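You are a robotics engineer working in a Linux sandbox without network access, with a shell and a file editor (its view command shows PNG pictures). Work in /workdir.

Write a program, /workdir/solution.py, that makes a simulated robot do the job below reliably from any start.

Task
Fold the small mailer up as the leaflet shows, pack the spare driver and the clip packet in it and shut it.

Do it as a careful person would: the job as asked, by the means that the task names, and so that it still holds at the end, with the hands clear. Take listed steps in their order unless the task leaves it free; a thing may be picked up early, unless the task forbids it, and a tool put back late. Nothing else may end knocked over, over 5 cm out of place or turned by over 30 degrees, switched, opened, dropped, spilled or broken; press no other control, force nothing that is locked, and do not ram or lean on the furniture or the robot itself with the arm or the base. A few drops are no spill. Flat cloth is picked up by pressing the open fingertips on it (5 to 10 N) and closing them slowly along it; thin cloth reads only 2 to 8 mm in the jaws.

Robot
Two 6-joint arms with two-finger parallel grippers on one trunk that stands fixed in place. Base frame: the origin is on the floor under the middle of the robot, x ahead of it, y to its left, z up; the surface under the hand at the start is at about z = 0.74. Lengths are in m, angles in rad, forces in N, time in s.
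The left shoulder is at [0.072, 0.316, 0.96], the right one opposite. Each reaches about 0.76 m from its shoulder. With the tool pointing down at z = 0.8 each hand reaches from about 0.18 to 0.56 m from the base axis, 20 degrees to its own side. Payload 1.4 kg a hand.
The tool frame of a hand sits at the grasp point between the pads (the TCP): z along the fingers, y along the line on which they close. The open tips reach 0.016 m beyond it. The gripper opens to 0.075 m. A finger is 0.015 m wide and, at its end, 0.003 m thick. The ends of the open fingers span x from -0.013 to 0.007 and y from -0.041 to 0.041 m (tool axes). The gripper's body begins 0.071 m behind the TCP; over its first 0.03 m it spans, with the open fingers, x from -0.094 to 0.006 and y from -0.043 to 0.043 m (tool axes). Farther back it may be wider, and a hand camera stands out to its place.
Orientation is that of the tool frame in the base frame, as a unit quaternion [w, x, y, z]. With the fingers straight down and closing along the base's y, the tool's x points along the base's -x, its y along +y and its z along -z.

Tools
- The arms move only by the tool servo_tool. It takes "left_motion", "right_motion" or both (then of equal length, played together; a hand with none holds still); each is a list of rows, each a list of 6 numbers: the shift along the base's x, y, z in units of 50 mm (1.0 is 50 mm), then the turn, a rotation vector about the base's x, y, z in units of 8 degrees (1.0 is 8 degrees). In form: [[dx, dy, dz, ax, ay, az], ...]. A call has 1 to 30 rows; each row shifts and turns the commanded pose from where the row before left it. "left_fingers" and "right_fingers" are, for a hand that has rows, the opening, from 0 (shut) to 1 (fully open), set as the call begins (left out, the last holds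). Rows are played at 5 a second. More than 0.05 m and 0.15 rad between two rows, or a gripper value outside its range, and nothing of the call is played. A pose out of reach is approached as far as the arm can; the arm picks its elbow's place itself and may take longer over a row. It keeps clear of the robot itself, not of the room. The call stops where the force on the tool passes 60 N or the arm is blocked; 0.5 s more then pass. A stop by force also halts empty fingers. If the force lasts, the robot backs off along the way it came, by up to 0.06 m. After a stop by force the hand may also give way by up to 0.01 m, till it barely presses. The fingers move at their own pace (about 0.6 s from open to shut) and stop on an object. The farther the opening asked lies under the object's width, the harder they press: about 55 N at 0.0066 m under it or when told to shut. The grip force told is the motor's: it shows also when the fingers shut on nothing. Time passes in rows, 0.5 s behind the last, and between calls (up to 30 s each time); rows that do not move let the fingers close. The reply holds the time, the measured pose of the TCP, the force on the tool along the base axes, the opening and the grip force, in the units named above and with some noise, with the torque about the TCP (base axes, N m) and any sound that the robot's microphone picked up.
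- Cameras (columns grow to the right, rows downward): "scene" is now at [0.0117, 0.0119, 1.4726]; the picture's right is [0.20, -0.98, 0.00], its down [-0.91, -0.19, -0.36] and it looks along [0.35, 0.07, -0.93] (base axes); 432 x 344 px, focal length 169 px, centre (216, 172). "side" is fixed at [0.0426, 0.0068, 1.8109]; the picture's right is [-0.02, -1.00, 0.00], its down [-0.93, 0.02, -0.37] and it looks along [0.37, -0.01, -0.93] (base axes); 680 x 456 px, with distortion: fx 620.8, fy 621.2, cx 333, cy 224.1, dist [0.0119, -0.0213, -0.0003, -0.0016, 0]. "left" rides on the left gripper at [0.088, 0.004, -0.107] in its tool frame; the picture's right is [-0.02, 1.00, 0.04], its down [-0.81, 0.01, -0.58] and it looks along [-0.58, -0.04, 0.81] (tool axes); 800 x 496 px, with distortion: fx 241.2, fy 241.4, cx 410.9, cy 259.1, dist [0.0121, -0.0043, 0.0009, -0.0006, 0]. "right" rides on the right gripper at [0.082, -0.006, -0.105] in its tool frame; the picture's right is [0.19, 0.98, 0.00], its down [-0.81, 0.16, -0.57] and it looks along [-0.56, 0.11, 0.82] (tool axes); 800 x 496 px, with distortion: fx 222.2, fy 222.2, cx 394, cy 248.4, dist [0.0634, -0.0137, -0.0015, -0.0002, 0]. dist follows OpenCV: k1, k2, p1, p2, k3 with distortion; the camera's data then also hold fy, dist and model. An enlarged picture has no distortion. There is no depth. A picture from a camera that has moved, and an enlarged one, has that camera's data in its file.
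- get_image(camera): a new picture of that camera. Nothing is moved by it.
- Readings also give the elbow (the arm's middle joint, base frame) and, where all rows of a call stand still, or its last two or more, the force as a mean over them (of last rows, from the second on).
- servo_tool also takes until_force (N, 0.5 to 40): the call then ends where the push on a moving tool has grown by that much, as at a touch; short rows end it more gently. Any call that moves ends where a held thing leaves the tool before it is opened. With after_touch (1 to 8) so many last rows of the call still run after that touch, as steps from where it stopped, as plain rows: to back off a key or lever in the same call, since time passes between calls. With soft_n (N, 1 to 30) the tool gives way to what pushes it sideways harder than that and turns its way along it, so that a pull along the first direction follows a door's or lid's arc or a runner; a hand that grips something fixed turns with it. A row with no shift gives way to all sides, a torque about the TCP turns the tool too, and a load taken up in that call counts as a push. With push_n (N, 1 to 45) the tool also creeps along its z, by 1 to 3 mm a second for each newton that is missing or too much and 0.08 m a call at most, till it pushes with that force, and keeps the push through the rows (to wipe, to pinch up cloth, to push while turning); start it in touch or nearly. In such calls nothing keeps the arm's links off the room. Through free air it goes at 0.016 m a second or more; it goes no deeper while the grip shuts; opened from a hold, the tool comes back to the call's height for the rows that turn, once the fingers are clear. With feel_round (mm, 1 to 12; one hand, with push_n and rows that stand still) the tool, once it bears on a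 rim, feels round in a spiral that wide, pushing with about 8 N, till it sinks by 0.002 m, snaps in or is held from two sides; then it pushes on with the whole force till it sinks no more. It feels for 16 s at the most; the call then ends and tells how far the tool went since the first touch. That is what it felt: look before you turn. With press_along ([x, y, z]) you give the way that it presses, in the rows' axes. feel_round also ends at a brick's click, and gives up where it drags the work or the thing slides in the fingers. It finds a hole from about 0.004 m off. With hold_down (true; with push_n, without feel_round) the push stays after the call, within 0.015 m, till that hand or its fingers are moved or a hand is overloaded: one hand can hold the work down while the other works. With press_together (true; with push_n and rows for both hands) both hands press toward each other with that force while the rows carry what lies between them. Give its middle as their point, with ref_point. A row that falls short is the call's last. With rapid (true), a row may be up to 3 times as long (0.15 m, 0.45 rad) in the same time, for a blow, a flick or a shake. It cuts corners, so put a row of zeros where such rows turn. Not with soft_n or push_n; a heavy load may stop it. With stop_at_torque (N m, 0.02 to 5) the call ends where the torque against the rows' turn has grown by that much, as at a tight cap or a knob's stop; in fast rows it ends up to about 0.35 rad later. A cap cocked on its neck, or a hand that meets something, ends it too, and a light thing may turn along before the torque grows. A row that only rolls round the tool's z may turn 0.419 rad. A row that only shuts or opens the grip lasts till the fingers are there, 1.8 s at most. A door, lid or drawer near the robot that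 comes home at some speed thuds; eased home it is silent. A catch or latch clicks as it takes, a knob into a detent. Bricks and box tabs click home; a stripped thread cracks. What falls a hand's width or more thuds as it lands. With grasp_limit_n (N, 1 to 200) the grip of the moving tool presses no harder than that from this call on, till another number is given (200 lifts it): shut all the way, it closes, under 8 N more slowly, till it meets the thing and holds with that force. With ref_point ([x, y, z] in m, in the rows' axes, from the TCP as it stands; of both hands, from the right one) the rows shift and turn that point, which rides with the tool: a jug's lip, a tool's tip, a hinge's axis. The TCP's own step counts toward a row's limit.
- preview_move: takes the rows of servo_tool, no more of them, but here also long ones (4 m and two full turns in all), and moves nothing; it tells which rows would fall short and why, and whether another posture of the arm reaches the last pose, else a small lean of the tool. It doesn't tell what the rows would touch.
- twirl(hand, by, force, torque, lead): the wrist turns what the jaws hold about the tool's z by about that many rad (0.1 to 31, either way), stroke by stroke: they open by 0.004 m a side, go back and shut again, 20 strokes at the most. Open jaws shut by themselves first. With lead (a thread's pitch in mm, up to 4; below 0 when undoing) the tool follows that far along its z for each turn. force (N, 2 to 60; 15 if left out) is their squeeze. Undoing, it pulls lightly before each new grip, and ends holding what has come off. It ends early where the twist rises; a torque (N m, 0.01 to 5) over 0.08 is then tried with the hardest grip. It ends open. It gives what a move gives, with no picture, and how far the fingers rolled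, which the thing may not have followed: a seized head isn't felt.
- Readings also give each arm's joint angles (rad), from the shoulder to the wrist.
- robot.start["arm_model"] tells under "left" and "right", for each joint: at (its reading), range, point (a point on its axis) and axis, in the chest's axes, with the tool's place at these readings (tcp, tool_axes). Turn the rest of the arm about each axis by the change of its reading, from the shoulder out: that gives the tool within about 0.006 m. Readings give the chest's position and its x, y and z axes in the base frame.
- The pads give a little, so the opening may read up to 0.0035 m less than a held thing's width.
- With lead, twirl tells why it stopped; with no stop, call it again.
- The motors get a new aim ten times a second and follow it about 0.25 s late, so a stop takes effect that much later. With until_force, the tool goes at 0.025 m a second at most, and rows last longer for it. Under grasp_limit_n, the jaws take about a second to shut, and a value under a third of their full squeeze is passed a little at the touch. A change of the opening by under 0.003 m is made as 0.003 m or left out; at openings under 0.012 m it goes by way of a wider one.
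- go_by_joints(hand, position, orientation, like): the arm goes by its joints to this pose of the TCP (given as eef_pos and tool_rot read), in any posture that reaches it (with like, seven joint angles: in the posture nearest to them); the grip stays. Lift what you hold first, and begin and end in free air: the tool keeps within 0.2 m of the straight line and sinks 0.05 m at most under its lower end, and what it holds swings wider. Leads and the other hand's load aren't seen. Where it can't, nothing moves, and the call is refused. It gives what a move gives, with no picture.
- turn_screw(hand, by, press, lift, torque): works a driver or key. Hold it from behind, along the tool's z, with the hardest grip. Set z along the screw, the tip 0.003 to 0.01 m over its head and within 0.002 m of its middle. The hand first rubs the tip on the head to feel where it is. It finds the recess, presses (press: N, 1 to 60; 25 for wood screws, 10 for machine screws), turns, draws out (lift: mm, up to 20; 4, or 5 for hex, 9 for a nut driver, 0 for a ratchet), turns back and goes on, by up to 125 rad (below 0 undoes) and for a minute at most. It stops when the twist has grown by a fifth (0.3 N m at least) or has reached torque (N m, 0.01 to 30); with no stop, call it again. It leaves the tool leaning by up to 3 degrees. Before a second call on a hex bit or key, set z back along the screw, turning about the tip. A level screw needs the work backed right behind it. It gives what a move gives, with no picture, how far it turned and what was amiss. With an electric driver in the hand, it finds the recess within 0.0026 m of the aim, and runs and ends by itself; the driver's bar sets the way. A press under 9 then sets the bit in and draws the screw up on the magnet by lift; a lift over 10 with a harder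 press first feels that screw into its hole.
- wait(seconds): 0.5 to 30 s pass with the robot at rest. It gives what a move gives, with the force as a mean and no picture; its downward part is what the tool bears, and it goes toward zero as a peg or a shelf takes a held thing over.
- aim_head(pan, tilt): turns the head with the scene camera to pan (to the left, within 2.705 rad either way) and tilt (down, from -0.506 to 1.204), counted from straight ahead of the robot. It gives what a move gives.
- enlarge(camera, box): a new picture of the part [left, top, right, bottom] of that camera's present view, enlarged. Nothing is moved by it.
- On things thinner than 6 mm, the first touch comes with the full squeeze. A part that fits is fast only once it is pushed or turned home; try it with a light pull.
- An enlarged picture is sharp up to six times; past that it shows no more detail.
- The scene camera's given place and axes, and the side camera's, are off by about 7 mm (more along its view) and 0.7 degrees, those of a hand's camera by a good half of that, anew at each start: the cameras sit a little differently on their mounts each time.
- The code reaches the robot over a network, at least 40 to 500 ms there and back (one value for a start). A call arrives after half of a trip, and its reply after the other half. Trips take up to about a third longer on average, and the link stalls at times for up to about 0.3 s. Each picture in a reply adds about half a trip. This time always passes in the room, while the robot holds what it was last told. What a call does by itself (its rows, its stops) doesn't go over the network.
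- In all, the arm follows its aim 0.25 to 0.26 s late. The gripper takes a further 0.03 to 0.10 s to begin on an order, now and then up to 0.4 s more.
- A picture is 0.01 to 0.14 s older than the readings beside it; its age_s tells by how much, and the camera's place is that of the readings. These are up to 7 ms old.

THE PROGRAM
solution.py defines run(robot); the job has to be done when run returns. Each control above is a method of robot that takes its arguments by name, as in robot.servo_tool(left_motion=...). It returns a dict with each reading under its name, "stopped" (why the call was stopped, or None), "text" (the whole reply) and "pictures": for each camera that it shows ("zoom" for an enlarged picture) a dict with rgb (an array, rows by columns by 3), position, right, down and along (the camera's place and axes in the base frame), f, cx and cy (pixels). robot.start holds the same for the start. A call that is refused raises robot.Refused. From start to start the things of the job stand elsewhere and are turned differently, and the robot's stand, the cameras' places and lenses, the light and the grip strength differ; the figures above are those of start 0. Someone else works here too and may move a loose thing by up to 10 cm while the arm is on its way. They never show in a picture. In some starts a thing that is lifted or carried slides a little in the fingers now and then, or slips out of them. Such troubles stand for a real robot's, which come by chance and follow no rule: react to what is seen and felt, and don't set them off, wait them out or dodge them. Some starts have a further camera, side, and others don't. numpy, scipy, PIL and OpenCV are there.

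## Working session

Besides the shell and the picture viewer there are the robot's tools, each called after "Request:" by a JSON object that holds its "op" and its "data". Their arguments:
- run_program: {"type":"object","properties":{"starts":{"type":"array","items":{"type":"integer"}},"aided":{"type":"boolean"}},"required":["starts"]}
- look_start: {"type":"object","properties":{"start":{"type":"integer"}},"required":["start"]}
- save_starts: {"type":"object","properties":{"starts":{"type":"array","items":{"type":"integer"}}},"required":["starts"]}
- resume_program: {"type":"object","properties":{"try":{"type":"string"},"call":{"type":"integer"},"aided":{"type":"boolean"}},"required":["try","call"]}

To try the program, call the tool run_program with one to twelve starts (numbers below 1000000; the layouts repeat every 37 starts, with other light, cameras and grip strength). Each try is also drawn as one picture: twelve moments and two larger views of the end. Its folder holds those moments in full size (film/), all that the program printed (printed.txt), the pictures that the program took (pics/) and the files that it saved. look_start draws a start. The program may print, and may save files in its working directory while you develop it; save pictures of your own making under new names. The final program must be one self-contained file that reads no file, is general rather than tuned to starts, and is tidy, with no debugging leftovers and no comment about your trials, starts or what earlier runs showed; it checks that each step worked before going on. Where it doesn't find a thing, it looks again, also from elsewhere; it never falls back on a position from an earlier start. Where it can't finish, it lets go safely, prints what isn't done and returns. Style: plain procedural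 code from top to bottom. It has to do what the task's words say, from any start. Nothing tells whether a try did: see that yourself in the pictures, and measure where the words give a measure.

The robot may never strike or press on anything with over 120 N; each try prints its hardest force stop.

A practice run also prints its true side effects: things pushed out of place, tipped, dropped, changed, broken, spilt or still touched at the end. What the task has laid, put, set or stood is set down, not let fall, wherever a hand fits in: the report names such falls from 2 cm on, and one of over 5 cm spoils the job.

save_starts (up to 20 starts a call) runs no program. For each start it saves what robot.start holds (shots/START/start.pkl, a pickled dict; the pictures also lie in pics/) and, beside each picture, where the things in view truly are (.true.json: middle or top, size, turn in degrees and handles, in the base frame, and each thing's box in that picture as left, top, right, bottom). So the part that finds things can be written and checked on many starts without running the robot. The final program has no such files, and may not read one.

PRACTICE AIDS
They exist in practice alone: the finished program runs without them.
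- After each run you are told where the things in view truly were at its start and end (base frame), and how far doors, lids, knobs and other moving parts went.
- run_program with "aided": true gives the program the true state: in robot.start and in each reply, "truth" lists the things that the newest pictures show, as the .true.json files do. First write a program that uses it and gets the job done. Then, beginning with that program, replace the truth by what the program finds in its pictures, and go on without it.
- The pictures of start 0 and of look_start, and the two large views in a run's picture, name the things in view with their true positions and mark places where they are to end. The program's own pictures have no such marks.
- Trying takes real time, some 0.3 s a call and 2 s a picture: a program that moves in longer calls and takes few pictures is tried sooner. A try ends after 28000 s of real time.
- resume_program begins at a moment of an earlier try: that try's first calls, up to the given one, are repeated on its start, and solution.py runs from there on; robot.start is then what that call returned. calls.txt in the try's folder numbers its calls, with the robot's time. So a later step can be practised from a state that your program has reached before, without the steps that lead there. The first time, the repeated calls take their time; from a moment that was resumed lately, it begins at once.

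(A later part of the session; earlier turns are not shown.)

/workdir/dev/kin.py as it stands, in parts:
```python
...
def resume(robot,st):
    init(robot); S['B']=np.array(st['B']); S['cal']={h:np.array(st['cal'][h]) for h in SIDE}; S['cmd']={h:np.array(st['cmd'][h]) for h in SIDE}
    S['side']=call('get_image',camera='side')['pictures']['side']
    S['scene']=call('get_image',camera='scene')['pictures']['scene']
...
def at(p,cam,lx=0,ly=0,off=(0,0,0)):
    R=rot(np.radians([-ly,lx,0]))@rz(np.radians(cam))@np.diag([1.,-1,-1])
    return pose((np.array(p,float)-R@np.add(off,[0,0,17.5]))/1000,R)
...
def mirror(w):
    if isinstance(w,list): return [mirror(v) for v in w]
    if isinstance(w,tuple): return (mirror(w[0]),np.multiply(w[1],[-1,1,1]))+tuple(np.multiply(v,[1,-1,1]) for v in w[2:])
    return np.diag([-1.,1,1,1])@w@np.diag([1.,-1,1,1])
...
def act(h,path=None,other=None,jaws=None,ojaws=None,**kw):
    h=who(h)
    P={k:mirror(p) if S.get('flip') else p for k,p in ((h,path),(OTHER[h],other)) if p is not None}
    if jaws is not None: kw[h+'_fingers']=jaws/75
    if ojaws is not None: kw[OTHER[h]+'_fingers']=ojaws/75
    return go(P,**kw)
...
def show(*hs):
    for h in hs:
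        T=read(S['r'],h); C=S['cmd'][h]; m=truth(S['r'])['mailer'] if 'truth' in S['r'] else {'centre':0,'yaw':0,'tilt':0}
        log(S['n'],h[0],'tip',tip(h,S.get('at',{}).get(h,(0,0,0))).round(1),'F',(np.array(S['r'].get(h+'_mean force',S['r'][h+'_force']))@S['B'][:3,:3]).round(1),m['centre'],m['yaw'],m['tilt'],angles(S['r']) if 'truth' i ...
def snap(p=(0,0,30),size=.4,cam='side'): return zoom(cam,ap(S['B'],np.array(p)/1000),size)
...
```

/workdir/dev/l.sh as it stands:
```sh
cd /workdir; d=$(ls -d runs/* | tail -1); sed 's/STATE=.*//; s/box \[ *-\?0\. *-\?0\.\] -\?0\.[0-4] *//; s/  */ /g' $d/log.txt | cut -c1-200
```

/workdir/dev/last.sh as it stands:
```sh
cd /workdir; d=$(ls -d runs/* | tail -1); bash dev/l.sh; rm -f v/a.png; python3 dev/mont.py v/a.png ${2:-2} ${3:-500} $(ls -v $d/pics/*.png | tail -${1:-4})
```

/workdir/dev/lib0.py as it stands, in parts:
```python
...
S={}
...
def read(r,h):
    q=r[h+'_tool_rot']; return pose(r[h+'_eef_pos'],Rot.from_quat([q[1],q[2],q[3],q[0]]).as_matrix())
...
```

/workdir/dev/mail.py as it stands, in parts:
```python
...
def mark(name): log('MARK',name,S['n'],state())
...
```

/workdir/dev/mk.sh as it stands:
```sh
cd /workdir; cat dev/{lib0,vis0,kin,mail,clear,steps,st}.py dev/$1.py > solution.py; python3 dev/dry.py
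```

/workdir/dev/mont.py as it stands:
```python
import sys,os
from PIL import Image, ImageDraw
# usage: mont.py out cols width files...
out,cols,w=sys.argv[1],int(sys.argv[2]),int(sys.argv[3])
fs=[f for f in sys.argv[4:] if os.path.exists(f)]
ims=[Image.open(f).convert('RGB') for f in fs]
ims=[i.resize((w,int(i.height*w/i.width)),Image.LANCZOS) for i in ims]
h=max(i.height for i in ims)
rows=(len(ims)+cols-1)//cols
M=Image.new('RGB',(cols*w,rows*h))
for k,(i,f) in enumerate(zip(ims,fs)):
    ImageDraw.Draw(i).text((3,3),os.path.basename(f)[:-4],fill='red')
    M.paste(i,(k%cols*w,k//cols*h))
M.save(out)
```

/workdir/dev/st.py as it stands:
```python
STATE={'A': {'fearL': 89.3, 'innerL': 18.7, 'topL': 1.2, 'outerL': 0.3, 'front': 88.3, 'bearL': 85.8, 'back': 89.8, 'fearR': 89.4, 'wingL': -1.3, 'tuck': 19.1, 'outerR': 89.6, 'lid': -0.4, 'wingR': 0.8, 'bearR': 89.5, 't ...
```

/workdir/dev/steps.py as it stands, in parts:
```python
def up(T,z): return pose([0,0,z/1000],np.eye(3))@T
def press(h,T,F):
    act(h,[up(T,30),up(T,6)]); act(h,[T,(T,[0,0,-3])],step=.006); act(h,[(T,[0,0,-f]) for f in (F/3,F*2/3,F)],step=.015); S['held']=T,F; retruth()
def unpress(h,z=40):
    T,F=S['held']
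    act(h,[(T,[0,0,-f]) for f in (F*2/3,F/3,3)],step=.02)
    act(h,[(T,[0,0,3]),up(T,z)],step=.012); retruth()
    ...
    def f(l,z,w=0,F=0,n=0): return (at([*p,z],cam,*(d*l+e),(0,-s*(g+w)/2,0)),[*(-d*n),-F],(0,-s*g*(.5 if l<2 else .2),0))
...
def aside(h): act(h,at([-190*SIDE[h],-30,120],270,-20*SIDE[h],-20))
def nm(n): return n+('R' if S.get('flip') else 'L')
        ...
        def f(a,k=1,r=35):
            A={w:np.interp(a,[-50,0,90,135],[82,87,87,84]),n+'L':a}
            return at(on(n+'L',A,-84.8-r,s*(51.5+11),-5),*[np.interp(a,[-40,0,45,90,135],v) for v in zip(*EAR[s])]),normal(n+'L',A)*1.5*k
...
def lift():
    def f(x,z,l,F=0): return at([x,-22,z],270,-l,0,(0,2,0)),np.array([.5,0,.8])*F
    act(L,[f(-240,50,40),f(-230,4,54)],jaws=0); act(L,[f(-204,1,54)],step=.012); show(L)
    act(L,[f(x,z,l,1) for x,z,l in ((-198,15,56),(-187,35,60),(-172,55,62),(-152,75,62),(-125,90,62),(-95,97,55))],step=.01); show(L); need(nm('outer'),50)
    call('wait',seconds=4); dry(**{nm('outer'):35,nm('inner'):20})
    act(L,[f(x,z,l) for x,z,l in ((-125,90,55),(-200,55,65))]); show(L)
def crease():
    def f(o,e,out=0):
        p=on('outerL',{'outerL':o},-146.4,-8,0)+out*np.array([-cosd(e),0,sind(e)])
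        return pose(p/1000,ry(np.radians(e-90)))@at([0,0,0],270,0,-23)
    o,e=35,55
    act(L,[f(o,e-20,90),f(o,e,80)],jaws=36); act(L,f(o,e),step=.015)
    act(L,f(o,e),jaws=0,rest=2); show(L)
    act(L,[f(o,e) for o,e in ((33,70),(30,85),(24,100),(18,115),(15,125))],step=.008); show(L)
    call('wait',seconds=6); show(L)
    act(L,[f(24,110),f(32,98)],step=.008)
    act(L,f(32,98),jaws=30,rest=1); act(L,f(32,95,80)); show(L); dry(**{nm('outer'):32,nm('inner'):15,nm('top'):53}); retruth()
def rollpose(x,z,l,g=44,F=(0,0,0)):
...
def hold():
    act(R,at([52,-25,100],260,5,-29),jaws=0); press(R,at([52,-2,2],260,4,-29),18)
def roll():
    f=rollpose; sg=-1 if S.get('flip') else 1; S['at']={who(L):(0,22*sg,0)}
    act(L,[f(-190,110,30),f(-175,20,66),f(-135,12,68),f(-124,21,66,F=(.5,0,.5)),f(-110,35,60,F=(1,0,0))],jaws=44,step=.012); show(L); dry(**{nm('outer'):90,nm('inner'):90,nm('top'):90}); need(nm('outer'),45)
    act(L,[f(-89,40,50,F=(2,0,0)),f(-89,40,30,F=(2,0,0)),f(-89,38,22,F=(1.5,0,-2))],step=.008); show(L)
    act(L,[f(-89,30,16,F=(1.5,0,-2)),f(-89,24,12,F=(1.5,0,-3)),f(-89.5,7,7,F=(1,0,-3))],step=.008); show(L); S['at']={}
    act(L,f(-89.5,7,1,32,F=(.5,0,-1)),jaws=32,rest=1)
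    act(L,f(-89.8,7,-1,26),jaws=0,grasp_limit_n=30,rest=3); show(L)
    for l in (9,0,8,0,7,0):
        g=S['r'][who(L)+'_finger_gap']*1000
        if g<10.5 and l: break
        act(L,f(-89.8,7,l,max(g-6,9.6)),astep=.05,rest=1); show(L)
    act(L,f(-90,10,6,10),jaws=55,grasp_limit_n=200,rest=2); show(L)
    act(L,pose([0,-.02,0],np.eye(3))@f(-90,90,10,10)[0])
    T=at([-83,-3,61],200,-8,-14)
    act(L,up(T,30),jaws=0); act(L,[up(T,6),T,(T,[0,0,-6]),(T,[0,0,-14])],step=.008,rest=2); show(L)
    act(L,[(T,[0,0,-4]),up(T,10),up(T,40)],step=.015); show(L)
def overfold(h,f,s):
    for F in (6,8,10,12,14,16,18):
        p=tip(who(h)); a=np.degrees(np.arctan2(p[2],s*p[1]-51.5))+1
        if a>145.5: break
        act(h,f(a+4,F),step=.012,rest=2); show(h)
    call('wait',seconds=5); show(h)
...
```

```bash
cd /workdir && python3 - <<'E'
s=open('dev/steps.py').read()
s=s.replace("act(R,at([52,-25,100],260,5,-29),jaws=0); press(R,at([52,-2,2],260,4,-29),18)","T=at([46,-7,2],340,25,-21); act(R,up(T,90),jaws=0); press(R,T,18)")
a=s.index('    T=at([-83,-3,61]'); b=s.index('def overfold')
s=s[:a]+'''def seat():
    T=at([-83,-3,61],190,-8,-19); f=lambda P,**k:act(L,P,mirror(P),**k)
    f([up(T,30)],jaws=0,ojaws=0); f([up(T,6),T,(T,[0,0,-6]),(T,[0,0,-14])],step=.008,rest=2); show(L,R)
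    f([(T,[0,0,-4]),up(T,10),up(T,40)],step=.015); show(L)
'''+s[b:]
s=s.replace("-146.4,-8,0)","-146.4,-15,0)").replace("at([0,0,0],270,0,-23)","at([0,0,0],270,0,-28)").replace("(24,100),(18,115),(15,125))","(24,100),(17,113))").replace("[f(24,110),f(32,98)]","[f(24,100),f(32,90)]").replace("f(32,98),jaws=30","f(32,90),jaws=30").replace("f(32,95,80)","f(32,88,80)").replace("nm('top'):53","nm('top'):45")
open('dev/steps.py','w').write(s)
E
cat > dev/f15.py <<'E'
def run(robot):
    resume(robot,STATE); S['flip']=True; S['held']=at([52,-2,2],260,3,-29),18
    unpress(R,70); aside(R); S['flip']=False
    hold(); lift(); unpress(R,70); aside(R); crease(); aside(L); mark('crease')
    hold(); roll(); unpress(R,90); mark('roll'); seat(); aside(L); aside(R); snap((0,0,60),.5); mark('seat')
E
bash dev/mk.sh f15 | grep -v "^HIT [0-9]* [a-z]* {\('f:[a-zA-Z]*': (-\?[0-9]*, [0-9]*),\? \?\)*}"
```

```text
HIT 262 left {'f:table': (-33, 0), 'b:front': (-12, 0), 'b:tuck': (3, 2)}
HIT 263 left {'b:tuck': (-3, 1)}
HIT 280 left {'f:innerL': (-1, 3), 'f:topL': (-1, 3), 'b:tuck': (7, 3), 'f:outerL': (-1, 3)}
HIT 282 left {'f:outerL': (-1, 1), 'b:tuck': (7, 0), 'f:innerL': (-1, 1), 'f:topL': (-1, 1)}
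ARMS 292 2 5 cmd 2 4
HIT 292 left {'b:tuck': (3, 2)}
ARMS 293 0 1 cmd 0 0
HIT 293 left {'f:outerL': (-1, 0), 'b:tuck': (1, 0)}
ARMS 294 0 2 cmd 0 2
HIT 294 left {'f:innerL': (-1, 0), 'b:tuck': (0, 0)}
HIT 295 left {'b:tuck': (1, 0)}
ARMS 299 0 -31 cmd 0 -18
HIT 299 left {'b:tuck': (3, 0)}
ARMS 300 1 -32 cmd 4 -25
ARMS 301 0 -32 cmd 1 -31
calls 304
```

Request:
{"op": "resume_program", "data": {"try": "059_start14", "call": 260, "aided": true}}

```text
start 14: the program ran to its end; ended at 592 s after 41 calls; force stops 0; side effects: none; picture: runs/060_start14/film.png
truly, at the start (base frame, m): small mailer middle [0.47, -0.174, 0.742], turned 15.0 degrees; spare driver middle [0.607, 0.267, 0.75], turned -141.0 degrees; small mailer inside top [0.469, -0.17, 0.743], turned 15.0 degrees; clip packet middle [0.373, -0.358, 0.748], turned -50.0 degrees; small mailer left outer wall middle [0.357, -0.204, 0.742], turned to -0.0 degrees (shut 90.0, open 0.0); small mailer left wall top middle [0.325, -0.212, 0.742], turned to -0.0 degrees (shut 90.0, open 0.0); small mailer left front ear middle [0.387, -0.278, 0.742], turned to -0.0 degrees (shut 90.0, open 0.0); small mailer left inner wall middle [0.295, -0.22, 0.742], turned to -0.0 degrees (shut 90.0, open 0.0); small mailer left back ear middle [0.346, -0.125, 0.742], turned to 0.0 degrees (shut 90.0, open 0.0); small mailer front wall middle [0.491, -0.252, 0.742], turned to 0.0 degrees (shut 90.0, open 0.0); small mailer back wall middle [0.45, -0.096, 0.742], turned to -0.0 degrees (shut 90.0, open 0.0); small mailer left lid wing middle [0.335, -0.044, 0.742], turned to 0.0 degrees (shut 90.0, open 0.0); small mailer lid middle [0.43, -0.02, 0.742], turned to -0.0 degrees (shut 90.0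, open 0.0); small mailer right front ear middle [0.594, -0.223, 0.742], turned to -0.0 degrees (shut 90.0, open 0.0); small mailer right outer wall middle [0.584, -0.144, 0.742], turned to -0.0 degrees (shut 90.0, open 0.0); small mailer right back ear middle [0.554, -0.07, 0.742], turned to 0.0 degrees (shut 90.0, open 0.0)
truly, at the end (base frame, m): small mailer middle [0.428, -0.011, 0.742], turned -98.0 degrees; spare driver middle [0.607, 0.267, 0.75], turned -141.0 degrees; small mailer inside top [0.432, -0.011, 0.743], turned -98.0 degrees; clip packet middle [0.373, -0.358, 0.748], turned -50.0 degrees; small mailer left wall top middle [0.44, 0.073, 0.801], turned to 69.5 degrees (shut 90.0, open 0.0); small mailer right wall top middle [0.417, -0.095, 0.8], turned to 83.3 degrees (shut 90.0, open 0.0); small mailer right lid wing middle [0.468, -0.115, 0.85], turned to 0.8 degrees (shut 90.0, open 0.0); small mailer left lid wing middle [0.495, 0.079, 0.85], turned to -1.3 degrees (shut 90.0, open 0.0); small mailer left inner wall middle [0.439, 0.07, 0.774], turned to 109.0 degrees (shut 90.0, open 0.0); small mailer left outer wall middle [0.44, 0.077, 0.771], turned to 89.9 degrees (shut 90.0, open 0.0); small mailer left front ear middle [0.41, 0.077, 0.77], turned to 89.5 degrees (shut 90.0, open 0.0); small mailer right inner wall middle [0.418, -0.092, 0.773], turned to 95.9 degrees (shut 90.0, open 0.0); small mailer right outer wall middle [0.417, -0.099, 0.771], turned to 89.5 degrees (shut 90.0, open 0.0); small mailer right front ear middle [0.387, -0.091, 0.77], turned to 89.4 degrees (shut 90.0, open 0.0); small mailer lid middle [0.481, -0.018, 0.85], turned to -1.2 degrees (shut 90.0, open 0.0); small mailer tuck flap middle [0.475, -0.017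, 0.924], turned to 17.0 degrees (shut 90.0, open 0.0)
truly, parts that move: small mailer left outer wall turns from 90 (shut) to 0 (open) degrees: -0 at the start, -0 to 90.4 on the way, 89.9 at the end; small mailer left wall top turns from 90 (shut) to 0 (open) degrees: -0 at the start, -0 to 98.7 on the way, 69.5 at the end; small mailer left front ear turns from 90 (shut) to 0 (open) degrees: -0 at the start, -0 to 90.1 on the way, 89.5 at the end; small mailer left inner wall turns from 90 (shut) to 0 (open) degrees: -0 at the start, -0 to 109.2 on the way, 109 at the end; small mailer left back ear turns from 90 (shut) to 0 (open) degrees: 0 at the start, 0 to 90 on the way, 89.5 at the end; small mailer front wall turns from 90 (shut) to 0 (open) degrees: 0 at the start, 0 to 88.5 on the way, 87.5 at the end; small mailer back wall turns from 90 (shut) to 0 (open) degrees: -0 at the start, -0 to 89.9 on the way, 89.7 at the end; small mailer left lid wing turns from 90 (shut) to 0 (open) degrees: 0 at the start, -1.3 to 0 on the way, -1.3 at the end
```

```bash
cd /workdir && bash dev/last.sh 1 1 600
```

```text
moved [-0.5 1.4] -0.2
TEXT 268 heard: click
moved [ 1.2 -0.2] -0.5
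270 l [-204.8 -23.1 3.1] F[-2.2 2.4 -1.7] g0.0 1 fearL=89.3 innerL=18.7 topL=1.2 front=85.6 bearL=85.8 back=89.8 fearR=89.4 wingL=-1.3 tuck=17.0 outerR=89.5 lid=-0.7 wingR=0.8 bearR=89.5 topR=81.5 inn
271 l [-94.3 -22.5 102.6] F[-1.2 1.4 0.4] g0.0 box [ 1. -1.] 0.4 1 innerL=33.8 topL=9.0 outerL=67.3 bearL=87.6
273 l [-199.8 -23.7 61.3] F[ 1.6 -2.6 1.3] g0.0 box [ 1. -1.] 0.5 1 innerL=20.3 topL=1.4 outerL=35.9 innerR=96.6
moved [ 3. -0.5] -0.9
279 l [-136.7 -15.3 36. ] F[-0.4 0.2 0.9] g2.7 innerL=16.0 topL=5.3 front=88.3 bearL=85.9
280 l [-141.4 -13.1 23.4] F[-0.9 -1.2 2.3] g2.7 box [1. 0.] -0.5 innerL=14.5 topL=80.2 outerL=19.3
281 l [-141.5 -13.1 23.5] F[-0.2 -0.8 1.6] g2.5 box [1. 0.] -0.4 innerL=11.2 topL=83.0
284 l [-140.6 -17.7 110.2] F[-0.6 -0.9 -2.1] g30.4 box [1. 0.] -0.1 innerL=15.5 topL=46.9 outerL=29.7
moved [1. 0.2] -0.1
MARK crease 285 
moved [3.3 1.8] -2.6
290 l [-109.9 -2.2 37.6] F[-1.8 -0.3 -2.7] g44.3 innerL=20.8 topL=55.7 outerL=68.1 front=86.4 bearL=87.6
291 l [-88.1 -3.4 40.7] F[-1.4 -0.3 -0.2] g44.3 fearL=90.0 innerL=27.5 topL=72.8 outerL=90.4 bearL=90.0
ARMS 292 2 9 cmd 2 7
292 l [-88.3 -5.1 8.5] F[-1.1 -1.9 1.8] g44.3 innerL=43.3 topL=98.7
ARMS 293 0 6 cmd 0 4
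ARMS 294 0 6 cmd 0 6
294 l [-76.7 -5.3 9. ] F[-3.2 -0.6 -0.3] g22.9 innerL=81.0 topL=83.3
295 l [-83.4 -4.5 10.1] F[5.2 3.4 2.5] g11.5 box [ 0. -1.] 0.0 1 innerL=108.9 topL=69.3 outerL=89.8
ARMS 296 0 14 cmd 0 14
296 l [-83.8 -6. 9.3] F[-1.6 -0.9 -0.5] g9.7 box [ 0. -1.] -0.0 
297 l [-85.1 -6.2 10.4] F[ 1.3 1.9 -1. ] g55.2 
moved [3.2 2.5] -2.6
MARK roll 300 
ARMS 301 0 -26 cmd 0 -17
TEXT 301 left hand out of reach, approached as far as the arm can: row 10 (row 10: the arm would meet the other arm; short by 0.002 m and 0.087 rad)
```

View /workdir/v/a.png

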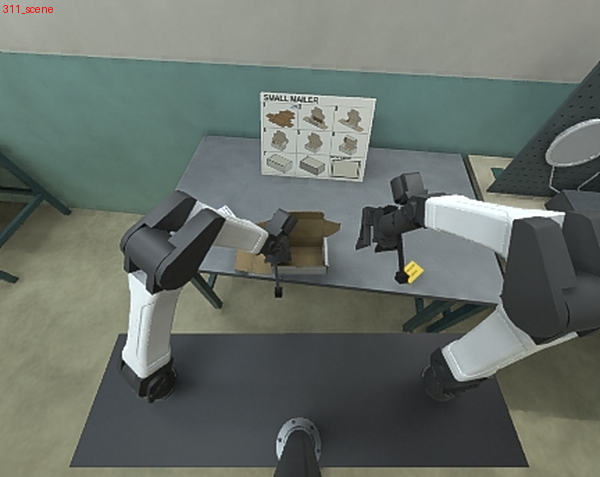

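```bash
cd /workdir; wc -l dev/*.py; cat dev/mk.sh dev/st.sh dev/l.sh dev/last.sh
```

```text
   22 dev/clear.py
   22 dev/dry.py
   21 dev/e1.py
   13 dev/e2.py
   25 dev/e3.py
   19 dev/e4.py
   31 dev/e5.py
   21 dev/e6.py
   25 dev/e7.py
   21 dev/e8.py
   18 dev/e9.py
   37 dev/ecal.py
   20 dev/f1.py
   11 dev/f10.py
   31 dev/f11.py
   16 dev/f12.py
   11 dev/f13.py
    6 dev/f14.py
    5 dev/f15.py
   20 dev/f2.py
   19 dev/f3.py
   28 dev/f4.py
   29 dev/f5.py
   11 dev/f6.py
   23 dev/f7.py
   13 dev/f8.py
   26 dev/f9.py
   15 dev/g1.py
    7 dev/g2.py
   12 dev/g3.py
   14 dev/geo.py
   17 dev/k1.py
   34 dev/k2.py
  172 dev/kin.py
   12 dev/lay.py
   70 dev/lib0.py
   39 dev/mail.py
   14 dev/mont.py
    7 dev/ov.py
    8 dev/p1.py
    7 dev/p2.py
   29 dev/plan.py
   27 dev/rect.py
    1 dev/st.py
    1 dev/st14.py
    1 dev/st16.py
    1 dev/st6.py
  131 dev/steps.py
   27 dev/tips.py
   17 dev/util.py
   66 dev/vis0.py
 1273 total
cd /workdir; cat dev/{lib0,vis0,kin,mail,clear,steps,st}.py dev/$1.py > solution.py; python3 dev/dry.py
cd /workdir; d=$(ls -d runs/$1* | tail -1); grep "^MARK $2" $d/log.txt | tail -1 | tee >(cut -c1-30 >&2) | sed 's/^.*STATE=/STATE=/; s/np.float64//g' > dev/st.py; echo $d
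cd /workdir; d=$(ls -d runs/* | tail -1); sed 's/STATE=.*//; s/box \[ *-\?0\. *-\?0\.\] -\?0\.[0-4] *//; s/  */ /g' $d/log.txt | cut -c1-200
cd /workdir; d=$(ls -d runs/* | tail -1); bash dev/l.sh; rm -f v/a.png; python3 dev/mont.py v/a.png ${2:-2} ${3:-500} $(ls -v $d/pics/*.png | tail -${1:-4})
```

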